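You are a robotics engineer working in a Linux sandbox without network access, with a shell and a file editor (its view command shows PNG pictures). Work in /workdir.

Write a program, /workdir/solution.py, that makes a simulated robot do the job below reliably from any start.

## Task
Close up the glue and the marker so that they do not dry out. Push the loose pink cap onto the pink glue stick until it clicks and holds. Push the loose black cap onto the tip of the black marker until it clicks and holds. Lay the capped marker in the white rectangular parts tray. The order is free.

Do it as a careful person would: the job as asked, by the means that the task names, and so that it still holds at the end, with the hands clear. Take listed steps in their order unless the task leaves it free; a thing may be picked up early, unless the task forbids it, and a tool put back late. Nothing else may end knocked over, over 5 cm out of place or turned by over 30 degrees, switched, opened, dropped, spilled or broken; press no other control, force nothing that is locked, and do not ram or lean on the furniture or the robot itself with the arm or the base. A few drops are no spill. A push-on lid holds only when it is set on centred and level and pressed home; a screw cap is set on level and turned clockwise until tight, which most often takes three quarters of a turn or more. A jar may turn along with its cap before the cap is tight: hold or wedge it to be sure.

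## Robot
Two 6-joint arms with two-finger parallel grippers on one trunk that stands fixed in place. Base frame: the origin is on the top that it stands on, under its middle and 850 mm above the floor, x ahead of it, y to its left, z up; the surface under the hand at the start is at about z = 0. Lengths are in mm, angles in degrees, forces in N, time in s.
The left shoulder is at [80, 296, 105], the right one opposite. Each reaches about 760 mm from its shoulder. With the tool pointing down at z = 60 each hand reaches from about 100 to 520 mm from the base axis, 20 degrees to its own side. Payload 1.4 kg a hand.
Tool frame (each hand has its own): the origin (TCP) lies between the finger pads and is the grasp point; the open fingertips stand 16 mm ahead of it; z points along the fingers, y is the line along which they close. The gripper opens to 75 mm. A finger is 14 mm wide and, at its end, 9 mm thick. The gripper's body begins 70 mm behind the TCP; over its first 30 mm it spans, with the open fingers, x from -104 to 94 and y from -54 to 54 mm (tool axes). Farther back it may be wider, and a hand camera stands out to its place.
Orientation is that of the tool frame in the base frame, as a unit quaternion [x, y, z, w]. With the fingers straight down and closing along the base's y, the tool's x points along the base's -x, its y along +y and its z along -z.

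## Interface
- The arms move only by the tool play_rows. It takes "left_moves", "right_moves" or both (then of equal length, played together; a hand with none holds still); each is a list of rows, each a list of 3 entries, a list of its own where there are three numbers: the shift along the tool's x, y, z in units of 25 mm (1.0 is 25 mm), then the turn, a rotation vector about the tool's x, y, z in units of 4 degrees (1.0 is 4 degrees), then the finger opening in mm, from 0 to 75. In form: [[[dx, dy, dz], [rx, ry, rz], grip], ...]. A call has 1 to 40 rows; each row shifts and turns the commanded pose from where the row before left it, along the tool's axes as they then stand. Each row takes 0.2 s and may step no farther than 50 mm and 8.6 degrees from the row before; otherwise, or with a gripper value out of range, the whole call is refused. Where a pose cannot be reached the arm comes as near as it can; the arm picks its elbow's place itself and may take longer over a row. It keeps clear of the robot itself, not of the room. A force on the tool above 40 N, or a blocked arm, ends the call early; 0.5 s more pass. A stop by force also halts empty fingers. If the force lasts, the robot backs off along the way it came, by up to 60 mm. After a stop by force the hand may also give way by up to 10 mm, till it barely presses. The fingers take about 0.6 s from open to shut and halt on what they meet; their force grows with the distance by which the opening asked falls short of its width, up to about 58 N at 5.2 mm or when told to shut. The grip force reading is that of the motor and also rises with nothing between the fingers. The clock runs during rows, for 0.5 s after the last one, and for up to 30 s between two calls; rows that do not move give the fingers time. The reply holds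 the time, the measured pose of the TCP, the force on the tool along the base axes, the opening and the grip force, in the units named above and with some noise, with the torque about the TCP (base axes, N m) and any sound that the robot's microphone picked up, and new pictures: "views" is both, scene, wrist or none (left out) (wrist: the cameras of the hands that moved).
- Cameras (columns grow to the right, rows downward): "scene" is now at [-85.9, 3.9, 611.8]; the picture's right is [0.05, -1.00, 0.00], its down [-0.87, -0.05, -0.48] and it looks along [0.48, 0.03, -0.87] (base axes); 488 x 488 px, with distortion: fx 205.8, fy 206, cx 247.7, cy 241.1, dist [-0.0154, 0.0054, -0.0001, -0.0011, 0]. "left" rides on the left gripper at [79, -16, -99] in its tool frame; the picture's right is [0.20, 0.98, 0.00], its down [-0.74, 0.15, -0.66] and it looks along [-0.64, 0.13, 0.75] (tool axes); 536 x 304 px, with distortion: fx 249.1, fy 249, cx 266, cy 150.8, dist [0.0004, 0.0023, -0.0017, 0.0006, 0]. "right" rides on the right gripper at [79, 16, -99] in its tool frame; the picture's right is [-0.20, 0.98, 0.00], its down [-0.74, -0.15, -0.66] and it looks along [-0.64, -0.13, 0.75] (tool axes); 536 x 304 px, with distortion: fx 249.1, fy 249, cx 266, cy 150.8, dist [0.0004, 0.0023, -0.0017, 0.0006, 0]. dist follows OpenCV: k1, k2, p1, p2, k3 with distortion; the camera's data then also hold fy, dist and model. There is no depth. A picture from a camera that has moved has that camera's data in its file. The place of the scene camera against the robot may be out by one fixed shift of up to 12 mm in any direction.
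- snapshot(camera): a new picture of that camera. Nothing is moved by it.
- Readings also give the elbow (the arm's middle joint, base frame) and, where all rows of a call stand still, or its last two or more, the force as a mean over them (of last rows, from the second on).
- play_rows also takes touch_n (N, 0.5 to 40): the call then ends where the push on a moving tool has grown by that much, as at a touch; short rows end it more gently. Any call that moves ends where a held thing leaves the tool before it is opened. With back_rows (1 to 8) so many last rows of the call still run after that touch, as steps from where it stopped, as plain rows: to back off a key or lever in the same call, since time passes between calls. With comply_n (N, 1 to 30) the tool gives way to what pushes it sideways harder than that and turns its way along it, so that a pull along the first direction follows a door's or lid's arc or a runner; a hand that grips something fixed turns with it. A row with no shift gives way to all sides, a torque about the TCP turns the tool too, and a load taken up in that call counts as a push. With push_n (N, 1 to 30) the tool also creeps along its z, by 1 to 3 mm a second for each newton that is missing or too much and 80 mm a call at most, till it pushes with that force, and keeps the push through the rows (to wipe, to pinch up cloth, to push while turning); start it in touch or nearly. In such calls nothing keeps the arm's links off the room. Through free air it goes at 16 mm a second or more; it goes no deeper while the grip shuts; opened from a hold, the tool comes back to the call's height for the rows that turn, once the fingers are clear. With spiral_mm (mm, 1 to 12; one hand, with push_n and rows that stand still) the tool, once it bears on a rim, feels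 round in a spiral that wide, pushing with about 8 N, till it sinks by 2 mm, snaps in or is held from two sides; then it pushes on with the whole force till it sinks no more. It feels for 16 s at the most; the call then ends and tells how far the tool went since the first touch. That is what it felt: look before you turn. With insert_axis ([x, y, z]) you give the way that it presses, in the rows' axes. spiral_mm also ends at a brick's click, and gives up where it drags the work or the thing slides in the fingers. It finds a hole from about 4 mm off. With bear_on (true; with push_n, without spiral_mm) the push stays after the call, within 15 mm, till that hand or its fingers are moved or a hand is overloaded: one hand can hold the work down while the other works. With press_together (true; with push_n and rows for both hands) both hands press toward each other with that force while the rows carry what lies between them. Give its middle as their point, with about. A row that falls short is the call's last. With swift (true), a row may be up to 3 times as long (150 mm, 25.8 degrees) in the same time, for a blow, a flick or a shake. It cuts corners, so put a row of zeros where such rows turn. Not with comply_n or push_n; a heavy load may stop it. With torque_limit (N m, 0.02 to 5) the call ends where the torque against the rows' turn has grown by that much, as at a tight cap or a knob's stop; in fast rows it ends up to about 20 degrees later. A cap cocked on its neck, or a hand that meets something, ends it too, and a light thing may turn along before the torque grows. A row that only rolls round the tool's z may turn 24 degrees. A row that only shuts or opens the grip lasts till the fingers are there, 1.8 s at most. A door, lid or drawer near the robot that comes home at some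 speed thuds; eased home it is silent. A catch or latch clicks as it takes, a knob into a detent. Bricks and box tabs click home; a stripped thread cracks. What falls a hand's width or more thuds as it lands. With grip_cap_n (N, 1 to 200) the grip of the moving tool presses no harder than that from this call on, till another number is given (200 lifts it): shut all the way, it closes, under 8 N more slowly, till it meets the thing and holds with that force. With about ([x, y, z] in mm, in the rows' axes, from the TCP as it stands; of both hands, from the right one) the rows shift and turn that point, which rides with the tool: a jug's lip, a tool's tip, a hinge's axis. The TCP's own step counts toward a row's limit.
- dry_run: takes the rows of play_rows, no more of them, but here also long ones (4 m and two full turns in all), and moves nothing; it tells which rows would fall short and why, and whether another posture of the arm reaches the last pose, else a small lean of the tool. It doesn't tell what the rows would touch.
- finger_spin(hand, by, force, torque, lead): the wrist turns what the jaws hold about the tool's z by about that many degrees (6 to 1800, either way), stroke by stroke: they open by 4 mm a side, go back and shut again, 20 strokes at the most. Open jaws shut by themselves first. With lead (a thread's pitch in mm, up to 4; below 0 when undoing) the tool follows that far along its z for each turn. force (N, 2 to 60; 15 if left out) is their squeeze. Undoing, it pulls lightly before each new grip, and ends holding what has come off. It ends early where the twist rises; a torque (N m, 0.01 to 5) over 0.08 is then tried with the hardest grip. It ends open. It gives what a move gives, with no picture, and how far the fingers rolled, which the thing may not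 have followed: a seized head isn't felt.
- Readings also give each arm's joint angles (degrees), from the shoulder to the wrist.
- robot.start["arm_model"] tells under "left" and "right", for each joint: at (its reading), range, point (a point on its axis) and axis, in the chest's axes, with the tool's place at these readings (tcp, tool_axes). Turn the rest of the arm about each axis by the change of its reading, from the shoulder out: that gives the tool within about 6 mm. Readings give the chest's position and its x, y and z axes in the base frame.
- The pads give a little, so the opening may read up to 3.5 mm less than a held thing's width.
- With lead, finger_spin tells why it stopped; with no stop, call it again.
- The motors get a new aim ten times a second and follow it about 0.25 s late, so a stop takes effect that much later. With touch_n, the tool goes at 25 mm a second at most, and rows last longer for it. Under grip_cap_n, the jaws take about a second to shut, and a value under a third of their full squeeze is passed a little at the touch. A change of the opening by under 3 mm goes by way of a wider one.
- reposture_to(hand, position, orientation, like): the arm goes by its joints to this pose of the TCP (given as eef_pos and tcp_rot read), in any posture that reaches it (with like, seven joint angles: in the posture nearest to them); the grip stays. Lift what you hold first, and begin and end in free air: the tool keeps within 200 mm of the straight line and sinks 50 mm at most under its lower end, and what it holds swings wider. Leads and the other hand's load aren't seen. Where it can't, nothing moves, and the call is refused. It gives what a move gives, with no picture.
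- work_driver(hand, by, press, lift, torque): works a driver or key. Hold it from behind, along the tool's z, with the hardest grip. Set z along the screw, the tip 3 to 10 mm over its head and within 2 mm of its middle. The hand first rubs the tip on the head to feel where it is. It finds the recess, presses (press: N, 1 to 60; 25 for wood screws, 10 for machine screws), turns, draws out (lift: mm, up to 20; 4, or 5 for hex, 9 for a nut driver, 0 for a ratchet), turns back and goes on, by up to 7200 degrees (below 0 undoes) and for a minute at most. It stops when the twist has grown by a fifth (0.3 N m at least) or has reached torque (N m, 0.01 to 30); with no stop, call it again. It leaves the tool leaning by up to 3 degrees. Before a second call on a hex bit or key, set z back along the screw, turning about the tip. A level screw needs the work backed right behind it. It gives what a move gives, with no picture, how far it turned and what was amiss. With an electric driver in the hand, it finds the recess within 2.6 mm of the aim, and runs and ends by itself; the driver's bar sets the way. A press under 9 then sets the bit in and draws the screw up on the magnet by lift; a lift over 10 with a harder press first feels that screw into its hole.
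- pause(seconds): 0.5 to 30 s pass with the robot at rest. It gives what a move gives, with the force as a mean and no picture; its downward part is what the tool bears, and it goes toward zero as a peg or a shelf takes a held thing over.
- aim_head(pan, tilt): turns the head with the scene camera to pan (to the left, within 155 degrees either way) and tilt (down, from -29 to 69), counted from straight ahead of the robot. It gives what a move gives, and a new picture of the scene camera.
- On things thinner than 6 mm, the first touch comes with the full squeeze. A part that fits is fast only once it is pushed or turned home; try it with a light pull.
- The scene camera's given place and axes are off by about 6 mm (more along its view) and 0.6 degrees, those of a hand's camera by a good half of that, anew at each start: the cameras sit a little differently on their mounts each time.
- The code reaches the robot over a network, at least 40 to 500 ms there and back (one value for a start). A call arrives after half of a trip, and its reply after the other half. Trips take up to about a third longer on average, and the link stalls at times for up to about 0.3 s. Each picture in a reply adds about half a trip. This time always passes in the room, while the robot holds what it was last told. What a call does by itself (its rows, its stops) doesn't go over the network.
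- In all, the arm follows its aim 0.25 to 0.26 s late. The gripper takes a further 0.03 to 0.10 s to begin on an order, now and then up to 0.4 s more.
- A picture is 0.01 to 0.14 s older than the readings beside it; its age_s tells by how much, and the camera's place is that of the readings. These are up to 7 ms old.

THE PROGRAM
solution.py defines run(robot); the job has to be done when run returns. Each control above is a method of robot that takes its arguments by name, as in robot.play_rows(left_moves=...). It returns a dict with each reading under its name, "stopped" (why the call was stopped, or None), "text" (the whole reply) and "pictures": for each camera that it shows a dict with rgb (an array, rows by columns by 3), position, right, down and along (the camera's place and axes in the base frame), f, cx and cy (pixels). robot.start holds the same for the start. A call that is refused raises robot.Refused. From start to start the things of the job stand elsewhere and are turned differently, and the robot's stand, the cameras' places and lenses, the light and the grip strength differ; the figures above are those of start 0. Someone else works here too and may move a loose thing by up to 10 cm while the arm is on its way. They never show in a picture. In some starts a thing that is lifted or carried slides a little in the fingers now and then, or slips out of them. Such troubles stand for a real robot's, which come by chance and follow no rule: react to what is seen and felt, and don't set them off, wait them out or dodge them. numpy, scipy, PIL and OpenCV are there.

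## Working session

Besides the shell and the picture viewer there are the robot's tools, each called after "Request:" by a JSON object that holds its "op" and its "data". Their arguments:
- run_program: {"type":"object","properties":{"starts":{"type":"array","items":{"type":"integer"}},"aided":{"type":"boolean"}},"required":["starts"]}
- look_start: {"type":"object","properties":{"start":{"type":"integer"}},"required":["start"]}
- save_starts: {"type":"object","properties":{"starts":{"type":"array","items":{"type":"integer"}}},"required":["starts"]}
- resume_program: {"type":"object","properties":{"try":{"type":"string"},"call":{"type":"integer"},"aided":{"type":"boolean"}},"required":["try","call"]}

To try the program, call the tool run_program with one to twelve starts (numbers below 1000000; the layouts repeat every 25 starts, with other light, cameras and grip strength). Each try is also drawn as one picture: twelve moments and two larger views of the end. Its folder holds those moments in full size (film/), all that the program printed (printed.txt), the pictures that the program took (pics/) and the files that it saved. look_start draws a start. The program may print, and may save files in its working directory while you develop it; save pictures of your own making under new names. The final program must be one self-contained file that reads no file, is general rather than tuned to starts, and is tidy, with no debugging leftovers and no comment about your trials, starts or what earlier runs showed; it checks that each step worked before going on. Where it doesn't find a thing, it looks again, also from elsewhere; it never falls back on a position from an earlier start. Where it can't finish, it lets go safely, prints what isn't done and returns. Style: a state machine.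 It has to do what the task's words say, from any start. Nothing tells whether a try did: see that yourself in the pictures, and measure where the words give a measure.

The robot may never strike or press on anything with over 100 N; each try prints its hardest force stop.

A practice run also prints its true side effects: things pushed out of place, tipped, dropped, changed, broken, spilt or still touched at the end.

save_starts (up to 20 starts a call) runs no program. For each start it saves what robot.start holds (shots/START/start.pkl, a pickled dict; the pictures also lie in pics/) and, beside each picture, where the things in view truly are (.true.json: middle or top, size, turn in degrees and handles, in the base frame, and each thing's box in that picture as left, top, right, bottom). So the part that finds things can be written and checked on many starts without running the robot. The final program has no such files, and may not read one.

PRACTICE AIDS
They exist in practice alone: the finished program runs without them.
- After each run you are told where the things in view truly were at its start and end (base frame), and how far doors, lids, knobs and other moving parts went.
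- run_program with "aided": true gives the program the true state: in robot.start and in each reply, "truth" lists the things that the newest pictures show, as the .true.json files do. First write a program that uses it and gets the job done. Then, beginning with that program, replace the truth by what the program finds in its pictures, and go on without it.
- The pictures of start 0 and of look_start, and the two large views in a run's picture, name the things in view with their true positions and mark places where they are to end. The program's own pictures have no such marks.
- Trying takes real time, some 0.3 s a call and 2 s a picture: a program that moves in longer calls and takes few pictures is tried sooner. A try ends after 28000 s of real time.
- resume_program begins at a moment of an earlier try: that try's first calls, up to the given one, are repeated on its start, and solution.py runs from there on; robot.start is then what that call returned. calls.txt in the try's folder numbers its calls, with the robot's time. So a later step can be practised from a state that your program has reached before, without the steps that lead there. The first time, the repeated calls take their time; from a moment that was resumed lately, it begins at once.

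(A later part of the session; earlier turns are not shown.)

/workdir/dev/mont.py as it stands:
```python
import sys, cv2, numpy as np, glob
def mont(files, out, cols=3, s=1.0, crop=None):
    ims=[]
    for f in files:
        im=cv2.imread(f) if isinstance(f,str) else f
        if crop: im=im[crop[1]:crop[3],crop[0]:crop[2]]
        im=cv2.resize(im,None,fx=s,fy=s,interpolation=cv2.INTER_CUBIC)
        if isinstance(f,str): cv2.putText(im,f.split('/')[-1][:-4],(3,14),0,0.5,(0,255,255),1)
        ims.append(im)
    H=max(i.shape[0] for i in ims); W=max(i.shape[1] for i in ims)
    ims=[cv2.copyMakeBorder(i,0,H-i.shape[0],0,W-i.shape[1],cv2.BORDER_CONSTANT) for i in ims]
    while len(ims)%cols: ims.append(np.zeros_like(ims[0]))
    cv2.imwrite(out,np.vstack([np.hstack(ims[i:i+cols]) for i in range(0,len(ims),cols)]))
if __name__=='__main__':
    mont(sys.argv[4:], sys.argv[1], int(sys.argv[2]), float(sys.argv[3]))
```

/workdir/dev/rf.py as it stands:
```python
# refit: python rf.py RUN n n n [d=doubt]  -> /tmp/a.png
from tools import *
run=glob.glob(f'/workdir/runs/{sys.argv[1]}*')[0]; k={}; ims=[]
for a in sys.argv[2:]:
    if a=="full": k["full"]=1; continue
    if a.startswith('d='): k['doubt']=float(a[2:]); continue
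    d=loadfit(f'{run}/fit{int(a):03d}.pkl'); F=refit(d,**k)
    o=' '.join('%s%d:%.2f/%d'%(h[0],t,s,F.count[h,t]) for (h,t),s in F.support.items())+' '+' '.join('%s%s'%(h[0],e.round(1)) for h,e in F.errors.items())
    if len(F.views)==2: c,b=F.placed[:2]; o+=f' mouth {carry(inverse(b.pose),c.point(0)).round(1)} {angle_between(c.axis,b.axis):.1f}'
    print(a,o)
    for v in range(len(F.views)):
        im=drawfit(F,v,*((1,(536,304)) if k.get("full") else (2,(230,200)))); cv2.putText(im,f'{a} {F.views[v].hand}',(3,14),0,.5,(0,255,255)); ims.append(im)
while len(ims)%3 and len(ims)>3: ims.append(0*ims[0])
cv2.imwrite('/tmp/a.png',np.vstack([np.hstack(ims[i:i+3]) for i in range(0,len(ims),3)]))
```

Request:
{"op": "run_program", "data": {"starts": [59,75,76,79,80,81,82,83,84,85,86,87], "aided": true}}

```text
start 59: the program ran to its end; ended at 287 s after 171 calls; force stops 0; side effects: none; picture: runs/031_start59/film.png
truly, at the start (base frame, mm): glue stick middle [320.0, 62.0, 44.0], turned -97.0 degrees; marker middle [290.0, 179.0, 8.0], turned 0.0 degrees; piece tray top [506.0, 122.0, 4.0], turned 168.0 degrees; coffee spoon middle [445.0, 393.0, 93.0], turned -111.0 degrees; marker cap middle [320.0, 241.0, 18.0], turned -90.0 degrees; suction tool middle [525.0, -308.0, 60.0], turned -152.0 degrees; cup lid middle [457.0, 440.0, 120.0], turned -100.0 degrees; lid stopper middle [438.0, 448.0, 132.0], turned to 0.0 degrees (shut 0.0, open 80.0); cup middle [452.0, 432.0, 76.0], turned -100.0 degrees; cup pallet middle [250.0, -305.0, 25.0], turned -90.0 degrees; lid stopper middle [555.0, 429.0, 132.0], turned to 0.0 degrees (shut 0.0, open 80.0); cup lid middle [570.0, 443.0, 120.0], turned -54.0 degrees; stepped puzzle piece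 middle [411.0, -112.0, 3.0], turned -174.0 degrees; cup middle [573.0, 434.0, 76.0], turned -54.0 degrees; puzzle tray middle [506.0, 122.0, 6.0], turned 168.0 degrees; cup pallet middle [510.0, 494.0, 26.0], turned -90.0 degrees
truly, at the end (base frame, mm): glue stick middle [321.0, 63.0, 44.0], turned -97.0 degrees; marker middle [513.0, 113.0, 12.0], turned 47.0 degrees; piece tray top [506.0, 121.0, 4.0], turned 167.0 degrees; cup pallet middle [250.0, -305.0, 25.0], turned -90.0 degrees; coffee spoon middle [445.0, 393.0, 93.0], turned -111.0 degrees; lid stopper middle [438.0, 448.0, 132.0], turned to 0.0 degrees (shut 0.0, open 80.0); cup lid middle [457.0, 440.0, 120.0], turned -100.0 degrees; cup middle [452.0, 432.0, 76.0], turned -100.0 degrees; glue cap middle [321.0, 63.0, 85.0], turned -37.0 degrees; cup lid middle [451.0, 544.0, 120.0], turned 141.0 degrees; suction tool middle [525.0, -308.0, 60.0], turned -152.0 degrees; stepped puzzle piece middle [411.0, -112.0, 3.0], turned -174.0 degrees; marker cap middle [476.0, 149.0, 12.0], turned -133.0 degrees; lid stopper middle [555.0, 429.0, 132.0], turned to 0.0 degrees (shut 0.0, open 80.0); cup pallet middle [510.0, 494.0, 26.0], turned -90.0 degrees; cup lid middle [570.0, 443.0, 120.0], turned -54.0 degrees
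truly, parts that move: lid stopper turns from 0 (shut) to 80 (open) degrees: 0 at the start, 0 to 0 on the way, 0 at the end; lid stopper turns from 0 (shut) to 80 (open) degrees: 0 at the start, 0 to 0 on the way, 0 at the end; lid stopper turns from 0 (shut) to 80 (open) degrees: 0 at the start, 0 to 0 on the way, 0 at the end; lid stopper turns from 0 (shut) to 80 (open) degrees: 0 at the start, 0 to 0 on the way, 0 at the end
PICK: the marker is not where it was expected | end DONE t286

start 75: the program ran to its end; ended at 348 s after 234 calls; force stops 0; side effects: none; picture: runs/031_start75/film.png
truly, at the start (base frame, mm): glue stick middle [336.0, 17.0, 44.0], turned -61.0 degrees; marker middle [290.0, 129.0, 8.0], turned 0.0 degrees; piece tray top [470.0, 57.0, 6.0], turned 178.0 degrees; coffee spoon middle [445.0, 343.0, 93.0], turned -111.0 degrees; marker cap middle [320.0, 191.0, 18.0], turned -90.0 degrees; suction tool middle [525.0, -358.0, 60.0], turned -152.0 degrees; cup lid middle [457.0, 390.0, 120.0], turned -100.0 degrees; stepped puzzle piece middle [411.0, -162.0, 3.0], turned -174.0 degrees; lid stopper middle [438.0, 398.0, 132.0], turned to 0.0 degrees (shut 0.0, open 80.0); cup pallet middle [250.0, -355.0, 25.0], turned -90.0 degrees; cup middle [452.0, 382.0, 76.0], turned -100.0 degrees; puzzle tray middle [470.0, 57.0, 8.0], turned 178.0 degrees; puzzle tile middle [435.0, -109.0, 3.0], turned -84.0 degrees; glue cap middle [270.0, -140.0, 19.0], turned -90.0 degrees; lid stopper middle [555.0, 379.0, 132.0], turned to 0.0 degrees (shut 0.0, open 80.0); coffee spoon middle [596.0, 352.0, 93.0], turned -67.0 degrees
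truly, at the end (base frame, mm): glue stick middle [336.0, 18.0, 44.0], turned -61.0 degrees; marker middle [469.0, 45.0, 14.0], turned 61.0 degrees; piece tray top [470.0, 57.0, 6.0], turned 178.0 degrees; cup pallet middle [250.0, -355.0, 25.0], turned -90.0 degrees; coffee spoon middle [445.0, 343.0, 93.0], turned -111.0 degrees; lid stopper middle [438.0, 398.0, 132.0], turned to 0.0 degrees (shut 0.0, open 80.0); cup lid middle [457.0, 390.0, 120.0], turned -100.0 degrees; cup middle [452.0, 382.0, 76.0], turned -100.0 degrees; cup lid middle [451.0, 494.0, 120.0], turned 141.0 degrees; lid stopper middle [460.0, 513.0, 132.0], turned to 0.0 degrees (shut 0.0, open 80.0); cup middle [446.0, 502.0, 76.0], turned 141.0 degrees; stepped puzzle piece middle [411.0, -162.0, 3.0], turned -174.0 degrees; suction tool middle [525.0, -358.0, 60.0], turned -152.0 degrees; lid stopper middle [555.0, 379.0, 132.0], turned to 0.0 degrees (shut 0.0, open 80.0); glue cap middle [336.0, 18.0, 85.0], turned 21.0 degrees; cup pallet middle [510.0, 444.0, 26.0], turned -90.0 degrees
truly, parts that move: lid stopper turns from 0 (shut) to 80 (open) degrees: 0 at the start, 0 to 0 on the way, 0 at the end; lid stopper turns from 0 (shut) to 80 (open) degrees: 0 at the start, 0 to 0 on the way, 0 at the end; lid stopper turns from 0 (shut) to 80 (open) degrees: 0 at the start, 0 to 0 on the way, 0 at the end; lid stopper turns from 0 (shut) to 80 (open) degrees: 0 at the start, 0 to 0 on the way, 0 at the end
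end DONE t348

start 76: the program ran to its end; ended at 385 s after 186 calls; force stops 0; side effects: none; picture: runs/031_start76/film.png
truly, at the start (base frame, mm): glue stick middle [197.0, 53.0, 44.0], turned -48.0 degrees; marker middle [290.0, 179.0, 8.0], turned 0.0 degrees; piece tray top [538.0, 108.0, 4.0], turned 159.0 degrees; coffee spoon middle [445.0, 393.0, 93.0], turned -111.0 degrees; suction tool middle [525.0, -308.0, 60.0], turned -152.0 degrees; marker cap middle [320.0, 241.0, 18.0], turned -90.0 degrees; cup lid middle [457.0, 440.0, 120.0], turned -100.0 degrees; lid stopper middle [438.0, 448.0, 132.0], turned to 0.0 degrees (shut 0.0, open 80.0); cup middle [452.0, 432.0, 76.0], turned -100.0 degrees; cup pallet middle [250.0, -305.0, 25.0], turned -90.0 degrees; lid stopper middle [555.0, 429.0, 132.0], turned to 0.0 degrees (shut 0.0, open 80.0); stepped puzzle piece middle [411.0, -112.0, 3.0], turned -174.0 degrees; cup lid middle [570.0, 443.0, 120.0], turned -54.0 degrees; coffee spoon middle [596.0, 402.0, 93.0], turned -67.0 degrees; cup middle [573.0, 434.0, 76.0], turned -54.0 degrees; cup pallet middle [510.0, 494.0, 26.0], turned -90.0 degrees
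truly, at the end (base frame, mm): glue stick middle [198.0, 54.0, 44.0], turned -48.0 degrees; marker middle [543.0, 93.0, 12.0], turned 88.0 degrees; piece tray top [537.0, 108.0, 4.0], turned 159.0 degrees; cup pallet middle [250.0, -305.0, 25.0], turned -90.0 degrees; coffee spoon middle [445.0, 393.0, 93.0], turned -111.0 degrees; lid stopper middle [438.0, 448.0, 132.0], turned to 0.0 degrees (shut 0.0, open 80.0); cup lid middle [457.0, 440.0, 120.0], turned -100.0 degrees; cup middle [452.0, 432.0, 76.0], turned -100.0 degrees; glue cap middle [198.0, 54.0, 85.0], turned -39.0 degrees; suction tool middle [525.0, -308.0, 60.0], turned -152.0 degrees; cup lid middle [451.0, 544.0, 120.0], turned 141.0 degrees; stepped puzzle piece middle [411.0, -112.0, 3.0], turned -174.0 degrees; lid stopper middle [460.0, 563.0, 132.0], turned to 0.0 degrees (shut 0.0, open 80.0); cup middle [446.0, 552.0, 76.0], turned 141.0 degrees; lid stopper middle [555.0, 429.0, 132.0], turned to 0.0 degrees (shut 0.0, open 80.0); cup lid middle [570.0, 443.0, 120.0], turned -54.0 degrees
truly, parts that move: lid stopper turns from 0 (shut) to 80 (open) degrees: 0 at the start, 0 to 0 on the way, 0 at the end; lid stopper turns from 0 (shut) to 80 (open) degrees: 0 at the start, 0 to 0 on the way, 0 at the end; lid stopper turns from 0 (shut) to 80 (open) degrees: 0 at the start, 0 to 0 on the way, 0 at the end; lid stopper turns from 0 (shut) to 80 (open) degrees: 0 at the start, 0 to 0 on the way, 0 at the end
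SLIDE_ON: the hands are in each other's way | end DONE t384

start 79: the program ran to its end; ended at 327 s after 169 calls; force stops 0; side effects: none; picture: runs/031_start79/film.png
truly, at the start (base frame, mm): glue stick middle [159.0, 36.0, 44.0], turned -120.0 degrees; marker middle [290.0, 129.0, 8.0], turned 0.0 degrees; piece tray top [556.0, 65.0, 6.0], turned -156.0 degrees; coffee spoon middle [445.0, 343.0, 93.0], turned -111.0 degrees; marker cap middle [320.0, 191.0, 18.0], turned -90.0 degrees; suction tool middle [525.0, -358.0, 60.0], turned -152.0 degrees; cup lid middle [457.0, 390.0, 120.0], turned -100.0 degrees; lid stopper middle [438.0, 398.0, 132.0], turned to 0.0 degrees (shut 0.0, open 80.0); stepped puzzle piece middle [411.0, -162.0, 3.0], turned -174.0 degrees; cup middle [452.0, 382.0, 76.0], turned -100.0 degrees; cup pallet middle [250.0, -355.0, 25.0], turned -90.0 degrees; lid stopper middle [555.0, 379.0, 132.0], turned to 0.0 degrees (shut 0.0, open 80.0); puzzle tile middle [435.0, -109.0, 3.0], turned -84.0 degrees; glue cap middle [270.0, -140.0, 19.0], turned -90.0 degrees; coffee spoon middle [596.0, 352.0, 93.0], turned -67.0 degrees; cup lid middle [570.0, 393.0, 120.0], turned -54.0 degrees
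truly, at the end (base frame, mm): glue stick middle [159.0, 37.0, 44.0], turned -120.0 degrees; marker middle [573.0, 62.0, 14.0], turned 143.0 degrees; piece tray top [556.0, 65.0, 6.0], turned -155.0 degrees; cup pallet middle [250.0, -355.0, 25.0], turned -90.0 degrees; coffee spoon middle [445.0, 343.0, 93.0], turned -111.0 degrees; lid stopper middle [438.0, 398.0, 132.0], turned to 0.0 degrees (shut 0.0, open 80.0); cup lid middle [457.0, 390.0, 120.0], turned -100.0 degrees; cup middle [452.0, 382.0, 76.0], turned -100.0 degrees; cup lid middle [451.0, 494.0, 120.0], turned 141.0 degrees; lid stopper middle [460.0, 513.0, 132.0], turned to 0.0 degrees (shut 0.0, open 80.0); stepped puzzle piece middle [411.0, -162.0, 3.0], turned -174.0 degrees; cup middle [446.0, 502.0, 76.0], turned 141.0 degrees; glue cap middle [159.0, 37.0, 85.0], turned -20.0 degrees; suction tool middle [525.0, -358.0, 60.0], turned -152.0 degrees; lid stopper middle [555.0, 379.0, 132.0], turned to 0.0 degrees (shut 0.0, open 80.0); cup pallet middle [510.0, 444.0, 26.0], turned -90.0 degrees
truly, parts that move: lid stopper turns from 0 (shut) to 80 (open) degrees: 0 at the start, 0 to 0 on the way, 0 at the end; lid stopper turns from 0 (shut) to 80 (open) degrees: 0 at the start, 0 to 0 on the way, 0 at the end; lid stopper turns from 0 (shut) to 80 (open) degrees: 0 at the start, 0 to 0 on the way, 0 at the end; lid stopper turns from 0 (shut) to 80 (open) degrees: 0 at the start, 0 to 0 on the way, 0 at the end
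end DONE t325

start 80: the program ran to its end; ended at 286 s after 167 calls; force stops 0; side effects: none; picture: runs/031_start80/film.png
truly, at the start (base frame, mm): glue stick middle [182.0, -41.0, 44.0], turned -88.0 degrees; marker middle [290.0, 79.0, 8.0], turned 0.0 degrees; piece tray top [435.0, 108.0, 6.0], turned -142.0 degrees; cup lid middle [457.0, 340.0, 120.0], turned -100.0 degrees; lid stopper middle [438.0, 348.0, 132.0], turned to 0.0 degrees (shut 0.0, open 80.0); cup middle [452.0, 332.0, 76.0], turned -100.0 degrees; stepped puzzle piece middle [411.0, -212.0, 3.0], turned -174.0 degrees; marker cap middle [320.0, 141.0, 18.0], turned -90.0 degrees; puzzle tray middle [435.0, 108.0, 8.0], turned -142.0 degrees; suction tool middle [525.0, -408.0, 60.0], turned -152.0 degrees; puzzle tile middle [435.0, -159.0, 3.0], turned -84.0 degrees; lid stopper middle [555.0, 329.0, 132.0], turned to 0.0 degrees (shut 0.0, open 80.0); glue cap middle [270.0, -190.0, 19.0], turned -90.0 degrees; cup pallet middle [250.0, -405.0, 25.0], turned -90.0 degrees; cup lid middle [570.0, 343.0, 120.0], turned -54.0 degrees; cup middle [573.0, 334.0, 76.0], turned -54.0 degrees
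truly, at the end (base frame, mm): glue stick middle [182.0, -40.0, 44.0], turned -88.0 degrees; marker middle [427.0, 104.0, 14.0], turned -22.0 degrees; piece tray top [435.0, 108.0, 6.0], turned -142.0 degrees; cup pallet middle [250.0, -405.0, 25.0], turned -90.0 degrees; lid stopper middle [438.0, 348.0, 132.0], turned to 0.0 degrees (shut 0.0, open 80.0); coffee spoon middle [445.0, 293.0, 93.0], turned -111.0 degrees; cup lid middle [457.0, 340.0, 120.0], turned -100.0 degrees; cup middle [452.0, 332.0, 76.0], turned -100.0 degrees; cup lid middle [451.0, 444.0, 120.0], turned 141.0 degrees; lid stopper middle [460.0, 463.0, 132.0], turned to 0.0 degrees (shut 0.0, open 80.0); cup middle [446.0, 452.0, 76.0], turned 141.0 degrees; stepped puzzle piece middle [411.0, -212.0, 3.0], turned -174.0 degrees; glue cap middle [182.0, -40.0, 85.0], turned -11.0 degrees; puzzle tile middle [435.0, -159.0, 3.0], turned -84.0 degrees; marker cap middle [448.0, 152.0, 13.0], turned 158.0 degrees; cup pallet middle [510.0, 394.0, 26.0], turned -90.0 degrees
truly, parts that move: lid stopper turns from 0 (shut) to 80 (open) degrees: 0 at the start, 0 to 0 on the way, 0 at the end; lid stopper turns from 0 (shut) to 80 (open) degrees: 0 at the start, 0 to 0 on the way, 0 at the end; lid stopper turns from 0 (shut) to 80 (open) degrees: 0 at the start, 0 to 0 on the way, 0 at the end; lid stopper turns from 0 (shut) to 80 (open) degrees: 0 at the start, 0 to 0 on the way, 0 at the end
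end DONE t285

start 81: the program ran to its end; ended at 325 s after 181 calls; force stops 0; side effects: none; picture: runs/031_start81/film.png
truly, at the start (base frame, mm): glue stick middle [303.0, -30.0, 44.0], turned -14.0 degrees; marker middle [290.0, 129.0, 8.0], turned 0.0 degrees; piece tray top [554.0, 145.0, 4.0], turned -100.0 degrees; coffee spoon middle [445.0, 343.0, 93.0], turned -111.0 degrees; marker cap middle [320.0, 191.0, 18.0], turned -90.0 degrees; suction tool middle [525.0, -358.0, 60.0], turned -152.0 degrees; cup lid middle [457.0, 390.0, 120.0], turned -100.0 degrees; stepped puzzle piece middle [411.0, -162.0, 3.0], turned -174.0 degrees; lid stopper middle [438.0, 398.0, 132.0], turned to 0.0 degrees (shut 0.0, open 80.0); cup middle [452.0, 382.0, 76.0], turned -100.0 degrees; cup pallet middle [250.0, -355.0, 25.0], turned -90.0 degrees; puzzle tray middle [554.0, 145.0, 6.0], turned -100.0 degrees; puzzle tile middle [435.0, -109.0, 3.0], turned -84.0 degrees; lid stopper middle [555.0, 379.0, 132.0], turned to 0.0 degrees (shut 0.0, open 80.0); glue cap middle [270.0, -140.0, 19.0], turned -90.0 degrees; coffee spoon middle [596.0, 352.0, 93.0], turned -67.0 degrees
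truly, at the end (base frame, mm): glue stick middle [303.0, -30.0, 44.0], turned -14.0 degrees; marker middle [557.0, 138.0, 12.0], turned 17.0 degrees; piece tray top [550.0, 144.0, 4.0], turned -100.0 degrees; cup pallet middle [250.0, -355.0, 25.0], turned -90.0 degrees; lid stopper middle [438.0, 398.0, 132.0], turned to 0.0 degrees (shut 0.0, open 80.0); coffee spoon middle [445.0, 343.0, 93.0], turned -111.0 degrees; cup lid middle [457.0, 390.0, 120.0], turned -100.0 degrees; cup middle [452.0, 382.0, 76.0], turned -100.0 degrees; cup lid middle [451.0, 494.0, 120.0], turned 141.0 degrees; stepped puzzle piece middle [411.0, -162.0, 3.0], turned -174.0 degrees; lid stopper middle [460.0, 513.0, 132.0], turned to 0.0 degrees (shut 0.0, open 80.0); glue cap middle [303.0, -30.0, 85.0], turned -9.0 degrees; suction tool middle [525.0, -358.0, 60.0], turned -152.0 degrees; lid stopper middle [555.0, 379.0, 132.0], turned to 0.0 degrees (shut 0.0, open 80.0); puzzle tile middle [435.0, -109.0, 3.0], turned -84.0 degrees; cup pallet middle [510.0, 444.0, 26.0], turned -90.0 degrees
truly, parts that move: lid stopper turns from 0 (shut) to 80 (open) degrees: 0 at the start, 0 to 0 on the way, 0 at the end; lid stopper turns from 0 (shut) to 80 (open) degrees: 0 at the start, 0 to 0 on the way, 0 at the end; lid stopper turns from 0 (shut) to 80 (open) degrees: 0 at the start, 0 to 0 on the way, 0 at the end; lid stopper turns from 0 (shut) to 80 (open) degrees: 0 at the start, 0 to 0 on the way, 0 at the end
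end DONE t324

start 82: the program ran to its end; ended at 389 s after 228 calls; force stops 0; side effects: none; picture: runs/031_start82/film.png
truly, at the start (base frame, mm): glue stick middle [201.0, 16.0, 44.0], turned -45.0 degrees; marker middle [290.0, 129.0, 8.0], turned 0.0 degrees; piece tray top [577.0, 163.0, 4.0], turned -173.0 degrees; coffee spoon middle [445.0, 343.0, 93.0], turned -111.0 degrees; marker cap middle [320.0, 191.0, 18.0], turned -90.0 degrees; suction tool middle [525.0, -358.0, 60.0], turned -152.0 degrees; cup lid middle [457.0, 390.0, 120.0], turned -100.0 degrees; stepped puzzle piece middle [411.0, -162.0, 3.0], turned -174.0 degrees; lid stopper middle [438.0, 398.0, 132.0], turned to 0.0 degrees (shut 0.0, open 80.0); cup pallet middle [250.0, -355.0, 25.0], turned -90.0 degrees; cup middle [452.0, 382.0, 76.0], turned -100.0 degrees; puzzle tile middle [435.0, -109.0, 3.0], turned -84.0 degrees; glue cap middle [270.0, -140.0, 19.0], turned -90.0 degrees; lid stopper middle [555.0, 379.0, 132.0], turned to 0.0 degrees (shut 0.0, open 80.0); puzzle tray middle [577.0, 163.0, 6.0], turned -173.0 degrees; coffee spoon middle [596.0, 352.0, 93.0], turned -67.0 degrees
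truly, at the end (base frame, mm): glue stick middle [201.0, 17.0, 44.0], turned -45.0 degrees; marker middle [596.0, 171.0, 12.0], turned -113.0 degrees; piece tray top [581.0, 163.0, 4.0], turned -173.0 degrees; cup pallet middle [250.0, -355.0, 25.0], turned -90.0 degrees; lid stopper middle [438.0, 398.0, 132.0], turned to 0.0 degrees (shut 0.0, open 80.0); coffee spoon middle [445.0, 343.0, 93.0], turned -111.0 degrees; cup lid middle [457.0, 390.0, 120.0], turned -100.0 degrees; cup middle [452.0, 382.0, 76.0], turned -100.0 degrees; cup lid middle [451.0, 494.0, 120.0], turned 141.0 degrees; lid stopper middle [460.0, 513.0, 132.0], turned to 0.0 degrees (shut 0.0, open 80.0); stepped puzzle piece middle [411.0, -162.0, 3.0], turned -174.0 degrees; suction tool middle [525.0, -358.0, 60.0], turned -152.0 degrees; glue cap middle [201.0, 17.0, 85.0], turned -47.0 degrees; lid stopper middle [555.0, 379.0, 132.0], turned to 0.0 degrees (shut 0.0, open 80.0); cup pallet middle [510.0, 444.0, 26.0], turned -90.0 degrees; puzzle tile middle [435.0, -109.0, 3.0], turned -84.0 degrees
truly, parts that move: lid stopper turns from 0 (shut) to 80 (open) degrees: 0 at the start, 0 to 0 on the way, 0 at the end; lid stopper turns from 0 (shut) to 80 (open) degrees: 0 at the start, 0 to 0 on the way, 0 at the end; lid stopper turns from 0 (shut) to 80 (open) degrees: 0 at the start, 0 to 0 on the way, 0 at the end; lid stopper turns from 0 (shut) to 80 (open) degrees: 0 at the start, 0 to 0 on the way, 0 at the end
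SLIDE_ON: the hands are in each other's way | end DONE t388

start 83: the program ran to its end; ended at 372 s after 268 calls; force stops 0; side effects: none; picture: runs/031_start83/film.png
truly, at the start (base frame, mm): glue stick middle [309.0, 33.0, 44.0], turned 144.0 degrees; marker middle [290.0, 179.0, 8.0], turned 0.0 degrees; piece tray top [441.0, 264.0, 6.0], turned 117.0 degrees; coffee spoon middle [445.0, 393.0, 93.0], turned -111.0 degrees; puzzle tray middle [441.0, 264.0, 8.0], turned 117.0 degrees; suction tool middle [525.0, -308.0, 60.0], turned -152.0 degrees; marker cap middle [320.0, 241.0, 18.0], turned -90.0 degrees; cup lid middle [457.0, 440.0, 120.0], turned -100.0 degrees; lid stopper middle [438.0, 448.0, 132.0], turned to 0.0 degrees (shut 0.0, open 80.0); cup middle [452.0, 432.0, 76.0], turned -100.0 degrees; cup pallet middle [250.0, -305.0, 25.0], turned -90.0 degrees; lid stopper middle [555.0, 429.0, 132.0], turned to 0.0 degrees (shut 0.0, open 80.0); stepped puzzle piece middle [411.0, -112.0, 3.0], turned -174.0 degrees; cup lid middle [570.0, 443.0, 120.0], turned -54.0 degrees; coffee spoon middle [596.0, 402.0, 93.0], turned -67.0 degrees; cup middle [573.0, 434.0, 76.0], turned -54.0 degrees
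truly, at the end (base frame, mm): glue stick middle [310.0, 34.0, 44.0], turned 143.0 degrees; marker middle [441.0, 275.0, 14.0], turned 177.0 degrees; piece tray top [441.0, 264.0, 6.0], turned 117.0 degrees; cup pallet middle [250.0, -305.0, 25.0], turned -90.0 degrees; coffee spoon middle [445.0, 393.0, 93.0], turned -111.0 degrees; lid stopper middle [438.0, 448.0, 132.0], turned to 0.0 degrees (shut 0.0, open 80.0); cup lid middle [457.0, 440.0, 120.0], turned -100.0 degrees; cup middle [452.0, 432.0, 76.0], turned -100.0 degrees; puzzle tray middle [441.0, 264.0, 8.0], turned 117.0 degrees; marker cap middle [437.0, 223.0, 12.0], turned -5.0 degrees; cup lid middle [451.0, 544.0, 120.0], turned 141.0 degrees; suction tool middle [525.0, -308.0, 60.0], turned -152.0 degrees; glue cap middle [310.0, 34.0, 85.0], turned -1.0 degrees; stepped puzzle piece middle [411.0, -112.0, 3.0], turned -174.0 degrees; lid stopper middle [460.0, 563.0, 132.0], turned to 0.0 degrees (shut 0.0, open 80.0); lid stopper middle [555.0, 429.0, 132.0], turned to 0.0 degrees (shut 0.0, open 80.0)
truly, parts that move: lid stopper turns from 0 (shut) to 80 (open) degrees: 0 at the start, 0 to 0 on the way, 0 at the end; lid stopper turns from 0 (shut) to 80 (open) degrees: 0 at the start, 0 to 0 on the way, 0 at the end; lid stopper turns from 0 (shut) to 80 (open) degrees: 0 at the start, 0 to 0 on the way, 0 at the end; lid stopper turns from 0 (shut) to 80 (open) degrees: 0 at the start, 0 to 0 on the way, 0 at the end
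PICK: the marker is not where it was expected | end DONE t372

start 84: the program ran to its end; ended at 310 s after 194 calls; force stops 0; side effects: none; picture: runs/031_start84/film.png
truly, at the start (base frame, mm): glue stick middle [320.0, 62.0, 44.0], turned -97.0 degrees; marker middle [290.0, 179.0, 8.0], turned 0.0 degrees; piece tray top [506.0, 122.0, 4.0], turned 168.0 degrees; coffee spoon middle [445.0, 393.0, 93.0], turned -111.0 degrees; marker cap middle [320.0, 241.0, 18.0], turned -90.0 degrees; suction tool middle [525.0, -308.0, 60.0], turned -152.0 degrees; cup lid middle [457.0, 440.0, 120.0], turned -100.0 degrees; lid stopper middle [438.0, 448.0, 132.0], turned to 0.0 degrees (shut 0.0, open 80.0); cup middle [452.0, 432.0, 76.0], turned -100.0 degrees; cup pallet middle [250.0, -305.0, 25.0], turned -90.0 degrees; lid stopper middle [555.0, 429.0, 132.0], turned to 0.0 degrees (shut 0.0, open 80.0); cup lid middle [570.0, 443.0, 120.0], turned -54.0 degrees; stepped puzzle piece middle [411.0, -112.0, 3.0], turned -174.0 degrees; cup middle [573.0, 434.0, 76.0], turned -54.0 degrees; puzzle tray middle [506.0, 122.0, 6.0], turned 168.0 degrees; cup pallet middle [510.0, 494.0, 26.0], turned -90.0 degrees
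truly, at the end (base frame, mm): glue stick middle [320.0, 62.0, 44.0], turned -97.0 degrees; marker middle [519.0, 122.0, 12.0], turned 109.0 degrees; piece tray top [506.0, 121.0, 4.0], turned 168.0 degrees; cup pallet middle [250.0, -305.0, 25.0], turned -90.0 degrees; coffee spoon middle [445.0, 393.0, 93.0], turned -111.0 degrees; lid stopper middle [438.0, 448.0, 132.0], turned to 0.0 degrees (shut 0.0, open 80.0); cup lid middle [457.0, 440.0, 120.0], turned -100.0 degrees; cup middle [452.0, 432.0, 76.0], turned -100.0 degrees; glue cap middle [320.0, 62.0, 85.0], turned -46.0 degrees; cup lid middle [451.0, 544.0, 120.0], turned 141.0 degrees; suction tool middle [525.0, -308.0, 60.0], turned -152.0 degrees; stepped puzzle piece middle [411.0, -112.0, 3.0], turned -174.0 degrees; lid stopper middle [555.0, 429.0, 132.0], turned to 0.0 degrees (shut 0.0, open 80.0); cup pallet middle [510.0, 494.0, 26.0], turned -90.0 degrees; cup lid middle [570.0, 443.0, 120.0], turned -54.0 degrees; marker cap middle [468.0, 104.0, 12.0], turned 109.0 degrees
truly, parts that move: lid stopper turns from 0 (shut) to 80 (open) degrees: 0 at the start, 0 to 0 on the way, 0 at the end; lid stopper turns from 0 (shut) to 80 (open) degrees: 0 at the start, 0 to 0 on the way, 0 at the end; lid stopper turns from 0 (shut) to 80 (open) degrees: 0 at the start, 0 to 0 on the way, 0 at the end; lid stopper turns from 0 (shut) to 80 (open) degrees: 0 at the start, 0 to 0 on the way, 0 at the end
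HAND_OVER: a move ended early (out of reach) | end DONE t309

start 85: the program ran to its end; ended at 256 s after 165 calls; force stops 0; side effects: none; picture: runs/031_start85/film.png
truly, at the start (base frame, mm): glue stick middle [162.0, -138.0, 44.0], turned 10.0 degrees; marker middle [290.0, 129.0, 8.0], turned 0.0 degrees; piece tray top [572.0, 100.0, 6.0], turned 20.0 degrees; coffee spoon middle [445.0, 343.0, 93.0], turned -111.0 degrees; lid stopper middle [438.0, 398.0, 132.0], turned to 0.0 degrees (shut 0.0, open 80.0); cup lid middle [457.0, 390.0, 120.0], turned -100.0 degrees; cup middle [452.0, 382.0, 76.0], turned -100.0 degrees; suction tool middle [525.0, -358.0, 60.0], turned -152.0 degrees; lid stopper middle [555.0, 379.0, 132.0], turned to 0.0 degrees (shut 0.0, open 80.0); marker cap middle [320.0, 191.0, 18.0], turned -90.0 degrees; stepped puzzle piece middle [411.0, -162.0, 3.0], turned -174.0 degrees; cup pallet middle [250.0, -355.0, 25.0], turned -90.0 degrees; cup lid middle [570.0, 393.0, 120.0], turned -54.0 degrees; cup middle [573.0, 384.0, 76.0], turned -54.0 degrees; cup lid middle [451.0, 494.0, 120.0], turned 141.0 degrees; coffee spoon middle [596.0, 352.0, 93.0], turned -67.0 degrees
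truly, at the end (base frame, mm): glue stick middle [160.0, -139.0, 44.0], turned 10.0 degrees; marker middle [572.0, 102.0, 16.0], turned 140.0 degrees; piece tray top [572.0, 100.0, 6.0], turned 20.0 degrees; cup pallet middle [250.0, -355.0, 25.0], turned -90.0 degrees; glue cap middle [160.0, -139.0, 85.0], turned -114.0 degrees; lid stopper middle [438.0, 398.0, 132.0], turned to 0.0 degrees (shut 0.0, open 80.0); coffee spoon middle [445.0, 343.0, 93.0], turned -111.0 degrees; cup lid middle [457.0, 390.0, 120.0], turned -100.0 degrees; cup middle [452.0, 382.0, 76.0], turned -100.0 degrees; cup lid middle [451.0, 494.0, 120.0], turned 141.0 degrees; stepped puzzle piece middle [411.0, -162.0, 3.0], turned -174.0 degrees; lid stopper middle [460.0, 513.0, 132.0], turned to 0.0 degrees (shut 0.0, open 80.0); suction tool middle [525.0, -358.0, 60.0], turned -152.0 degrees; lid stopper middle [555.0, 379.0, 132.0], turned to 0.0 degrees (shut 0.0, open 80.0); cup pallet middle [510.0, 444.0, 26.0], turned -90.0 degrees; puzzle tile middle [435.0, -109.0, 3.0], turned -84.0 degrees
truly, parts that move: lid stopper turns from 0 (shut) to 80 (open) degrees: 0 at the start, 0 to 0 on the way, 0 at the end; lid stopper turns from 0 (shut) to 80 (open) degrees: 0 at the start, 0 to 0 on the way, 0 at the end; lid stopper turns from 0 (shut) to 80 (open) degrees: 0 at the start, 0 to 0 on the way, 0 at the end; lid stopper turns from 0 (shut) to 80 (open) degrees: 0 at the start, 0 to 0 on the way, 0 at the end
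end DONE t255

start 86: the program ran to its end; ended at 358 s after 204 calls; force stops 0; side effects: none; picture: runs/031_start86/film.png
truly, at the start (base frame, mm): glue stick middle [157.0, -8.0, 44.0], turned 27.0 degrees; marker middle [290.0, 79.0, 8.0], turned 0.0 degrees; piece tray top [557.0, 88.0, 6.0], turned 28.0 degrees; coffee spoon middle [445.0, 293.0, 93.0], turned -111.0 degrees; lid stopper middle [438.0, 348.0, 132.0], turned to 0.0 degrees (shut 0.0, open 80.0); cup lid middle [457.0, 340.0, 120.0], turned -100.0 degrees; cup middle [452.0, 332.0, 76.0], turned -100.0 degrees; stepped puzzle piece middle [411.0, -212.0, 3.0], turned -174.0 degrees; cup lid middle [451.0, 444.0, 120.0], turned 141.0 degrees; lid stopper middle [555.0, 329.0, 132.0], turned to 0.0 degrees (shut 0.0, open 80.0); cup middle [446.0, 452.0, 76.0], turned 141.0 degrees; lid stopper middle [460.0, 463.0, 132.0], turned to 0.0 degrees (shut 0.0, open 80.0); cup lid middle [570.0, 343.0, 120.0], turned -54.0 degrees; suction tool middle [525.0, -408.0, 60.0], turned -152.0 degrees; coffee spoon middle [416.0, 477.0, 93.0], turned 128.0 degrees; cup pallet middle [510.0, 394.0, 26.0], turned -90.0 degrees
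truly, at the end (base frame, mm): glue stick middle [157.0, -7.0, 44.0], turned 27.0 degrees; marker middle [567.0, 90.0, 12.0], turned 146.0 degrees; piece tray top [555.0, 90.0, 4.0], turned 28.0 degrees; cup pallet middle [250.0, -405.0, 25.0], turned -90.0 degrees; lid stopper middle [438.0, 348.0, 132.0], turned to 0.0 degrees (shut 0.0, open 80.0); coffee spoon middle [445.0, 293.0, 93.0], turned -111.0 degrees; cup lid middle [457.0, 340.0, 120.0], turned -100.0 degrees; cup middle [452.0, 332.0, 76.0], turned -100.0 degrees; cup lid middle [451.0, 444.0, 120.0], turned 141.0 degrees; stepped puzzle piece middle [411.0, -212.0, 3.0], turned -174.0 degrees; lid stopper middle [460.0, 463.0, 132.0], turned to 0.0 degrees (shut 0.0, open 80.0); cup middle [446.0, 452.0, 76.0], turned 141.0 degrees; puzzle tile middle [435.0, -159.0, 3.0], turned -84.0 degrees; L-shaped puzzle piece middle [399.0, -114.0, 3.0], turned -172.0 degrees; suction tool middle [525.0, -408.0, 60.0], turned -152.0 degrees; glue cap middle [157.0, -7.0, 85.0], turned -27.0 degrees
truly, parts that move: lid stopper turns from 0 (shut) to 80 (open) degrees: 0 at the start, 0 to 0 on the way, 0 at the end; lid stopper turns from 0 (shut) to 80 (open) degrees: 0 at the start, 0 to 0 on the way, 0 at the end; lid stopper turns from 0 (shut) to 80 (open) degrees: 0 at the start, 0 to 0 on the way, 0 at the end; lid stopper turns from 0 (shut) to 80 (open) degrees: 0 at the start, 0 to 0 on the way, 0 at the end
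PICK: the marker is not in the left hand | PICK: the marker is not where it was expected | end DONE t358

start 87: the program ran to its end; ended at 388 s after 242 calls; force stops 0; side effects: none; picture: runs/031_start87/film.png
truly, at the start (base frame, mm): glue stick middle [315.0, -115.0, 44.0], turned 44.0 degrees; marker middle [290.0, 129.0, 8.0], turned 0.0 degrees; piece tray top [506.0, 93.0, 4.0], turned 123.0 degrees; coffee spoon middle [445.0, 343.0, 93.0], turned -111.0 degrees; marker cap middle [320.0, 191.0, 18.0], turned -90.0 degrees; suction tool middle [525.0, -358.0, 60.0], turned -152.0 degrees; cup lid middle [457.0, 390.0, 120.0], turned -100.0 degrees; lid stopper middle [438.0, 398.0, 132.0], turned to 0.0 degrees (shut 0.0, open 80.0); stepped puzzle piece middle [411.0, -162.0, 3.0], turned -174.0 degrees; cup middle [452.0, 382.0, 76.0], turned -100.0 degrees; cup pallet middle [250.0, -355.0, 25.0], turned -90.0 degrees; puzzle tray middle [506.0, 93.0, 6.0], turned 123.0 degrees; lid stopper middle [555.0, 379.0, 132.0], turned to 0.0 degrees (shut 0.0, open 80.0); puzzle tile middle [435.0, -109.0, 3.0], turned -84.0 degrees; glue cap middle [270.0, -140.0, 19.0], turned -90.0 degrees; coffee spoon middle [596.0, 352.0, 93.0], turned -67.0 degrees
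truly, at the end (base frame, mm): glue stick middle [316.0, -114.0, 44.0], turned 44.0 degrees; marker middle [505.0, 84.0, 12.0], turned 4.0 degrees; piece tray top [507.0, 92.0, 4.0], turned 123.0 degrees; cup pallet middle [250.0, -355.0, 25.0], turned -90.0 degrees; lid stopper middle [438.0, 398.0, 132.0], turned to 0.0 degrees (shut 0.0, open 80.0); coffee spoon middle [445.0, 343.0, 93.0], turned -111.0 degrees; cup lid middle [457.0, 390.0, 120.0], turned -100.0 degrees; glue cap middle [316.0, -114.0, 85.0], turned -28.0 degrees; cup middle [452.0, 382.0, 76.0], turned -100.0 degrees; cup lid middle [451.0, 494.0, 120.0], turned 141.0 degrees; lid stopper middle [460.0, 513.0, 132.0], turned to 0.0 degrees (shut 0.0, open 80.0); stepped puzzle piece middle [411.0, -162.0, 3.0], turned -174.0 degrees; suction tool middle [525.0, -358.0, 60.0], turned -152.0 degrees; lid stopper middle [555.0, 379.0, 132.0], turned to 0.0 degrees (shut 0.0, open 80.0); cup pallet middle [510.0, 444.0, 26.0], turned -90.0 degrees; puzzle tile middle [435.0, -109.0, 3.0], turned -84.0 degrees
truly, parts that move: lid stopper turns from 0 (shut) to 80 (open) degrees: 0 at the start, 0 to 0 on the way, 0 at the end; lid stopper turns from 0 (shut) to 80 (open) degrees: 0 at the start, 0 to 0 on the way, 0 at the end; lid stopper turns from 0 (shut) to 80 (open) degrees: 0 at the start, 0 to 0 on the way, 0 at the end; lid stopper turns from 0 (shut) to 80 (open) degrees: 0 at the start, 0 to 0 on the way, 0 at the end
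end DONE t387
```

```bash
cd /workdir/dev; cp -r ../src ../bak/src_031; for s in 76 82 84 86 85; do python tr.py 031 $s | cut -c1-260; done; grep -c short ../runs/031*/trace.txt | paste -sd' '; ls ../runs/031_start85 | grep -v fit | head; ls ../runs/031_start85/film
```

```text
PREPARE <s bc0.98(328,245) pc0.97(275,-85) gs0.82(201,57) mk0.79(294,181 ax0.0,1.0)> | plan 0.9 mk l s98 | plan 0.88 bc r s37
PICK #4 | plan 0.96 bc r s36
PICK #8
MEET | plan 0.69 [([309.,215.,102.]),([319.,135.,180.])] [38,97] #11 SLIDE_ON | !! the hands are in each others way RECOVER <s>
MEET | plan 0.7 [([266.,219.,96.]),([176.,181.,156.])] [39,100] #13 SLIDE_ON #22 PRESS | ! 221.2 [snap] #23
LAY | plan 0.88 [515. 110. 29.] | spare 1.6 #31 | plan 1.0 pc r s27
PICK #35
MEET | plan 1.0 [([ 92.,82.,136.]),([199.,54.,162.])] [30] #36 SLIDE_ON #41 PRESS | ! 362.3 [snap] #42 RECOVER <s CG0.98(203,58) CM0.66(538,95 ax-1.0,0.1)> | end DONE t384

PREPARE <s pc0.95(287,-142) bc0.91(334,195) mk0.74(300,130 ax0.0,1.0) gs0.73(214,17)> | plan 0.93 mk l s94 | plan 1.0 bc r s30
PICK #3 | plan 1.0 bc r s29
PICK #8
MEET | plan 0.61 [([336.,213.,95.]),([351.,132.,175.])] [28,101] #10 SLIDE_ON | !! the hands are in each others way RECOVER <s>
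MEET | plan 0.38 [([329.,226.,114.]),([225.,190.,152.])] [35,106] #12 SLIDE_ON #29 PRESS | ! 218.9 [snap] #30
LAY | plan 0.92 [572. 169. 29.] | spare 0.3 #43 | plan 1.0 pc r s26
PICK #47
MEET | plan 1.0 [([111.,56.,146.]),([211.,13.,162.])] [29] #51 SLIDE_ON #56 PRESS | ! 367.7 [snap] #57 RECOVER <s CG1.02(216,18) CM0.70(610,179 ax-0.9,0.4)> | end DONE t388

PREPARE <s pc0.97(278,-89) bc0.89(324,249) mk0.78(290,183 ax-0.0,1.0) gs0.73(322,66)> | plan 0.91 mk l s98 | plan 0.94 bc r s36
PICK #3 | plan 0.95 bc r s36
PICK #9
MEET | plan 0.74 [([222.,72.,116.]),([189.,-10.,190.])] [39,97] #12 SLIDE_ON #54 PRESS #55 | !! a move ended early (out of reach) RECOVER <s>
LAY | plan 0.88 [497. 128. 26.] | spare 5.1 #58 | plan 1.0 pc r s26
PICK #62
MEET | plan 1.0 [([213.,62.,144.]),([321.,62.,161.])] [30] #64 SLIDE_ON #69 PRESS | ! 293.2 [snap] #70 RECOVER <s CG0.94(326,66) CM0.69(521,131 ax-0.9,-0.4)> | end DONE t309

PREPARE <s bc1.00(330,139) pc0.98(275,-196) gs0.90(161,-9) mk0.85(295,75 ax0.0,1.0)> | plan 0.93 mk l s94 | plan 1.0 bc r s30
PICK | !! mk is not in the left hand #2 RECOVER <s> | plan 0.44 mk l s92 | plan 1.0 bc r s30
PICK | !! mk is not where it was expected #9 RECOVER <s mk0.89(295,18 ax0.0,1.0)> | plan 0.65 mk l s95 | plan 1.0 bc r s30
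PICK #13 | plan 1.0 bc r s30
PICK #18
MEET | plan 0.89 [([315.,118.,116.]),([329.,23.,185.])] [31,95] #34 SLIDE_ON #41 PRESS | ! 225.1 [snap] #42
LAY | plan 0.92 [552. 76. 27.] | spare 4.3 #45 | plan 1.0 pc r s27
PICK #49
MEET | plan 1.0 [([ 69.,49.,137.]),([160.,-10.,161.])] [28] #50 SLIDE_ON #55 PRESS | ! 337.4 [snap] #56 RECOVER <s CG1.05(163,-8) CM0.81(576,81 ax-0.5,-0.8)> | end DONE t358

PREPARE <s pc0.92(270,-137) gs0.80(157,-134) bc0.71(320,197) mk0.62(286,132 ax0.0,1.0)> | plan 0.93 mk l s94 | plan 1.0 bc r s29
PICK #4 | plan 1.0 bc r s30
PICK #9
MEET | plan 0.68 [([299.,112.,94.]),([209.,65.,138.])] [29,100] #11 SLIDE_ON #26 PRESS | ! 118.1 [snap] #27
LAY | plan 0.95 [546. 95. 27.] | spare 10.4 #30 | plan 0.97 pc r s23
PICK #35
MEET | plan 1.0 [([ 99.,-21.,137.]),([ 155.,-136.,163.])] [25] #36 SLIDE_ON #42 PRESS | ! 237.3 [snap] #43 RECOVER <s CG0.98(159,-137) CM0.63(569,103 ax-0.7,-0.8)> | end DONE t255
../runs/031_start59/trace.txt:0 ../runs/031_start75/trace.txt:0 ../runs/031_start76/trace.txt:0 ../runs/031_start79/trace.txt:0 ../runs/031_start80/trace.txt:0 ../runs/031_start81/trace.txt:0 ../runs/031_start82/trace.txt:0 ../runs/031_start83/trace.txt:2 ../runs/031_start84/trace.txt:0 ../runs/031_start85/trace.txt:0 ../runs/031_start86/trace.txt:0 ../runs/031_start87/trace.txt:0
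calls.txt
film
film.png
log.pkl
pics
printed.txt
solution.py
trace.txt
00_0s.png
01_22s.png
02_34s.png
03_50s.png
04_82s.png
05_99s.png
06_115s.png
07_142s.png
08_174s.png
09_214s.png
10_237s.png
11_256s.png
```

View /workdir/runs/031_start85/film.png

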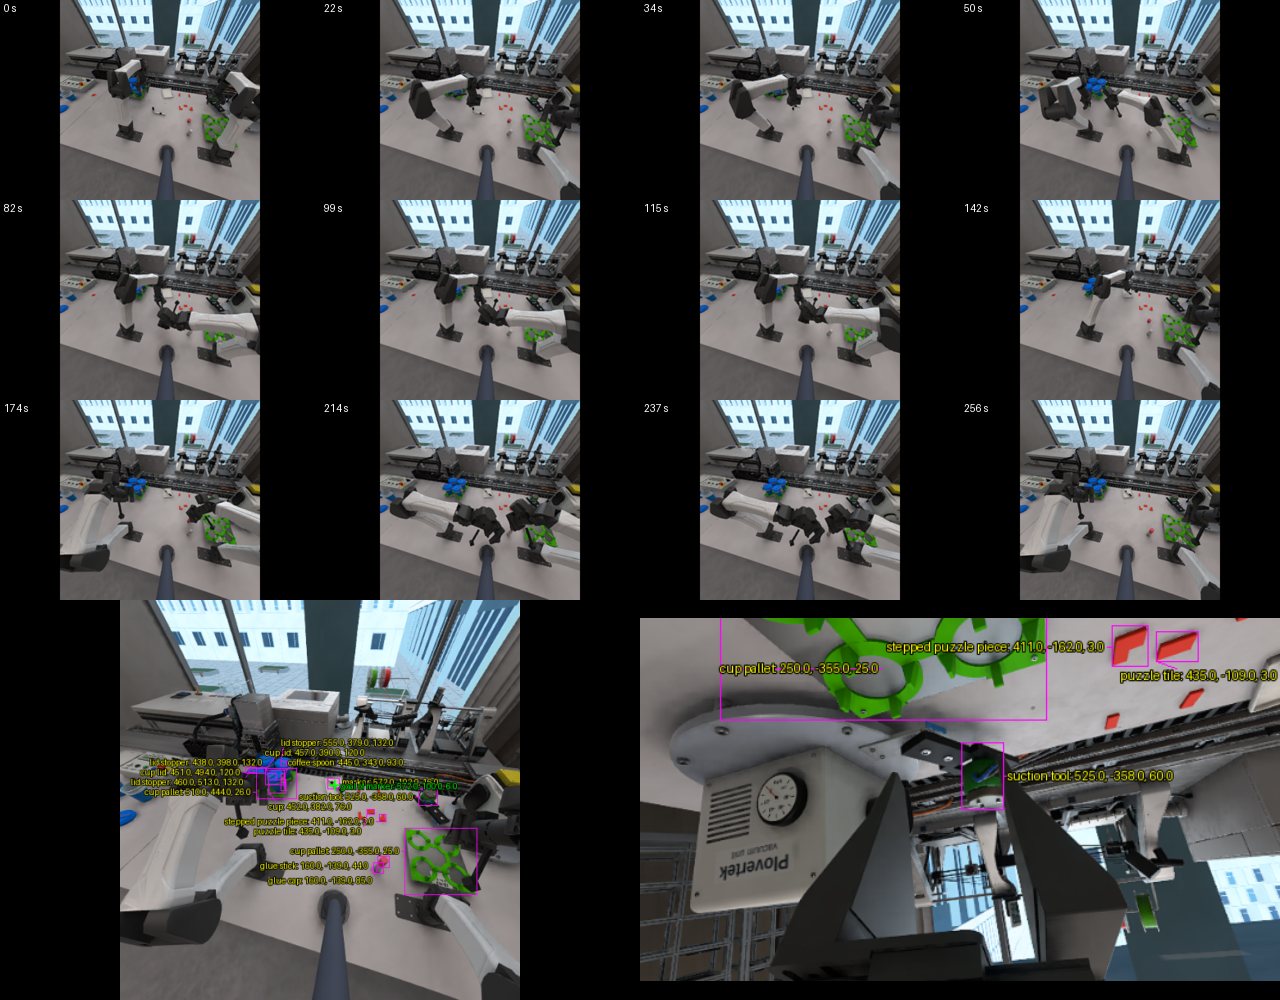

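```bash
cd /workdir/dev; python rf.py 031_start85 full 29 30; cp /tmp/a.png /tmp/b.png; python rf.py 031_start82 full 42 43; python mont.py /tmp/c.png 1 1.0 /tmp/b.png /tmp/a.png; grep -n -A8 "^LAY" ../runs/031_start85/trace.txt | cut -c1-200
```

```text
29 l1:0.92/100 l0:0.87/132 l[-6.4  3.3  4.3 -2.2 -1.2  0.2]
30 l0:0.91/174 l1:1.00/206 l[-6.5  2.1  6.5 -2.2 -1.4  0.4]
42 l0:0.77/148 l1:0.83/166 l[-0.7 -9.5  3.5  2.9 -1.8 -0.9]
43 l0:0.78/149 l1:0.94/190 l[ 2.7 -7.6  4.2  1.9 -1.  -0.8]
77:LAY
78-  plan 0.95 [546.  95.  27.]
79-  fit 28 ['tray', 'capped marker'] 30 l1:0.92/99 l0:0.99/150 l[-7.6  3.1  6.7 -2.2 -1.2  0.6] 7.5s
80-  fit 29 ['tray', 'capped marker'] 7 l1:0.92/100 l0:0.87/132 l[-6.4  3.3  4.3 -2.2 -1.2  0.2] 0.7s
81-  lower 2.1 1.2
82-  lower 1.0 5.1
83-  fit 30 ['capped marker', 'tray'] 15 l0:0.91/174 l1:1.00/206 l[-6.5  2.1  6.5 -2.2 -1.4  0.4] 2.3s
84-  spare 10.4
85-CHOOSE
```

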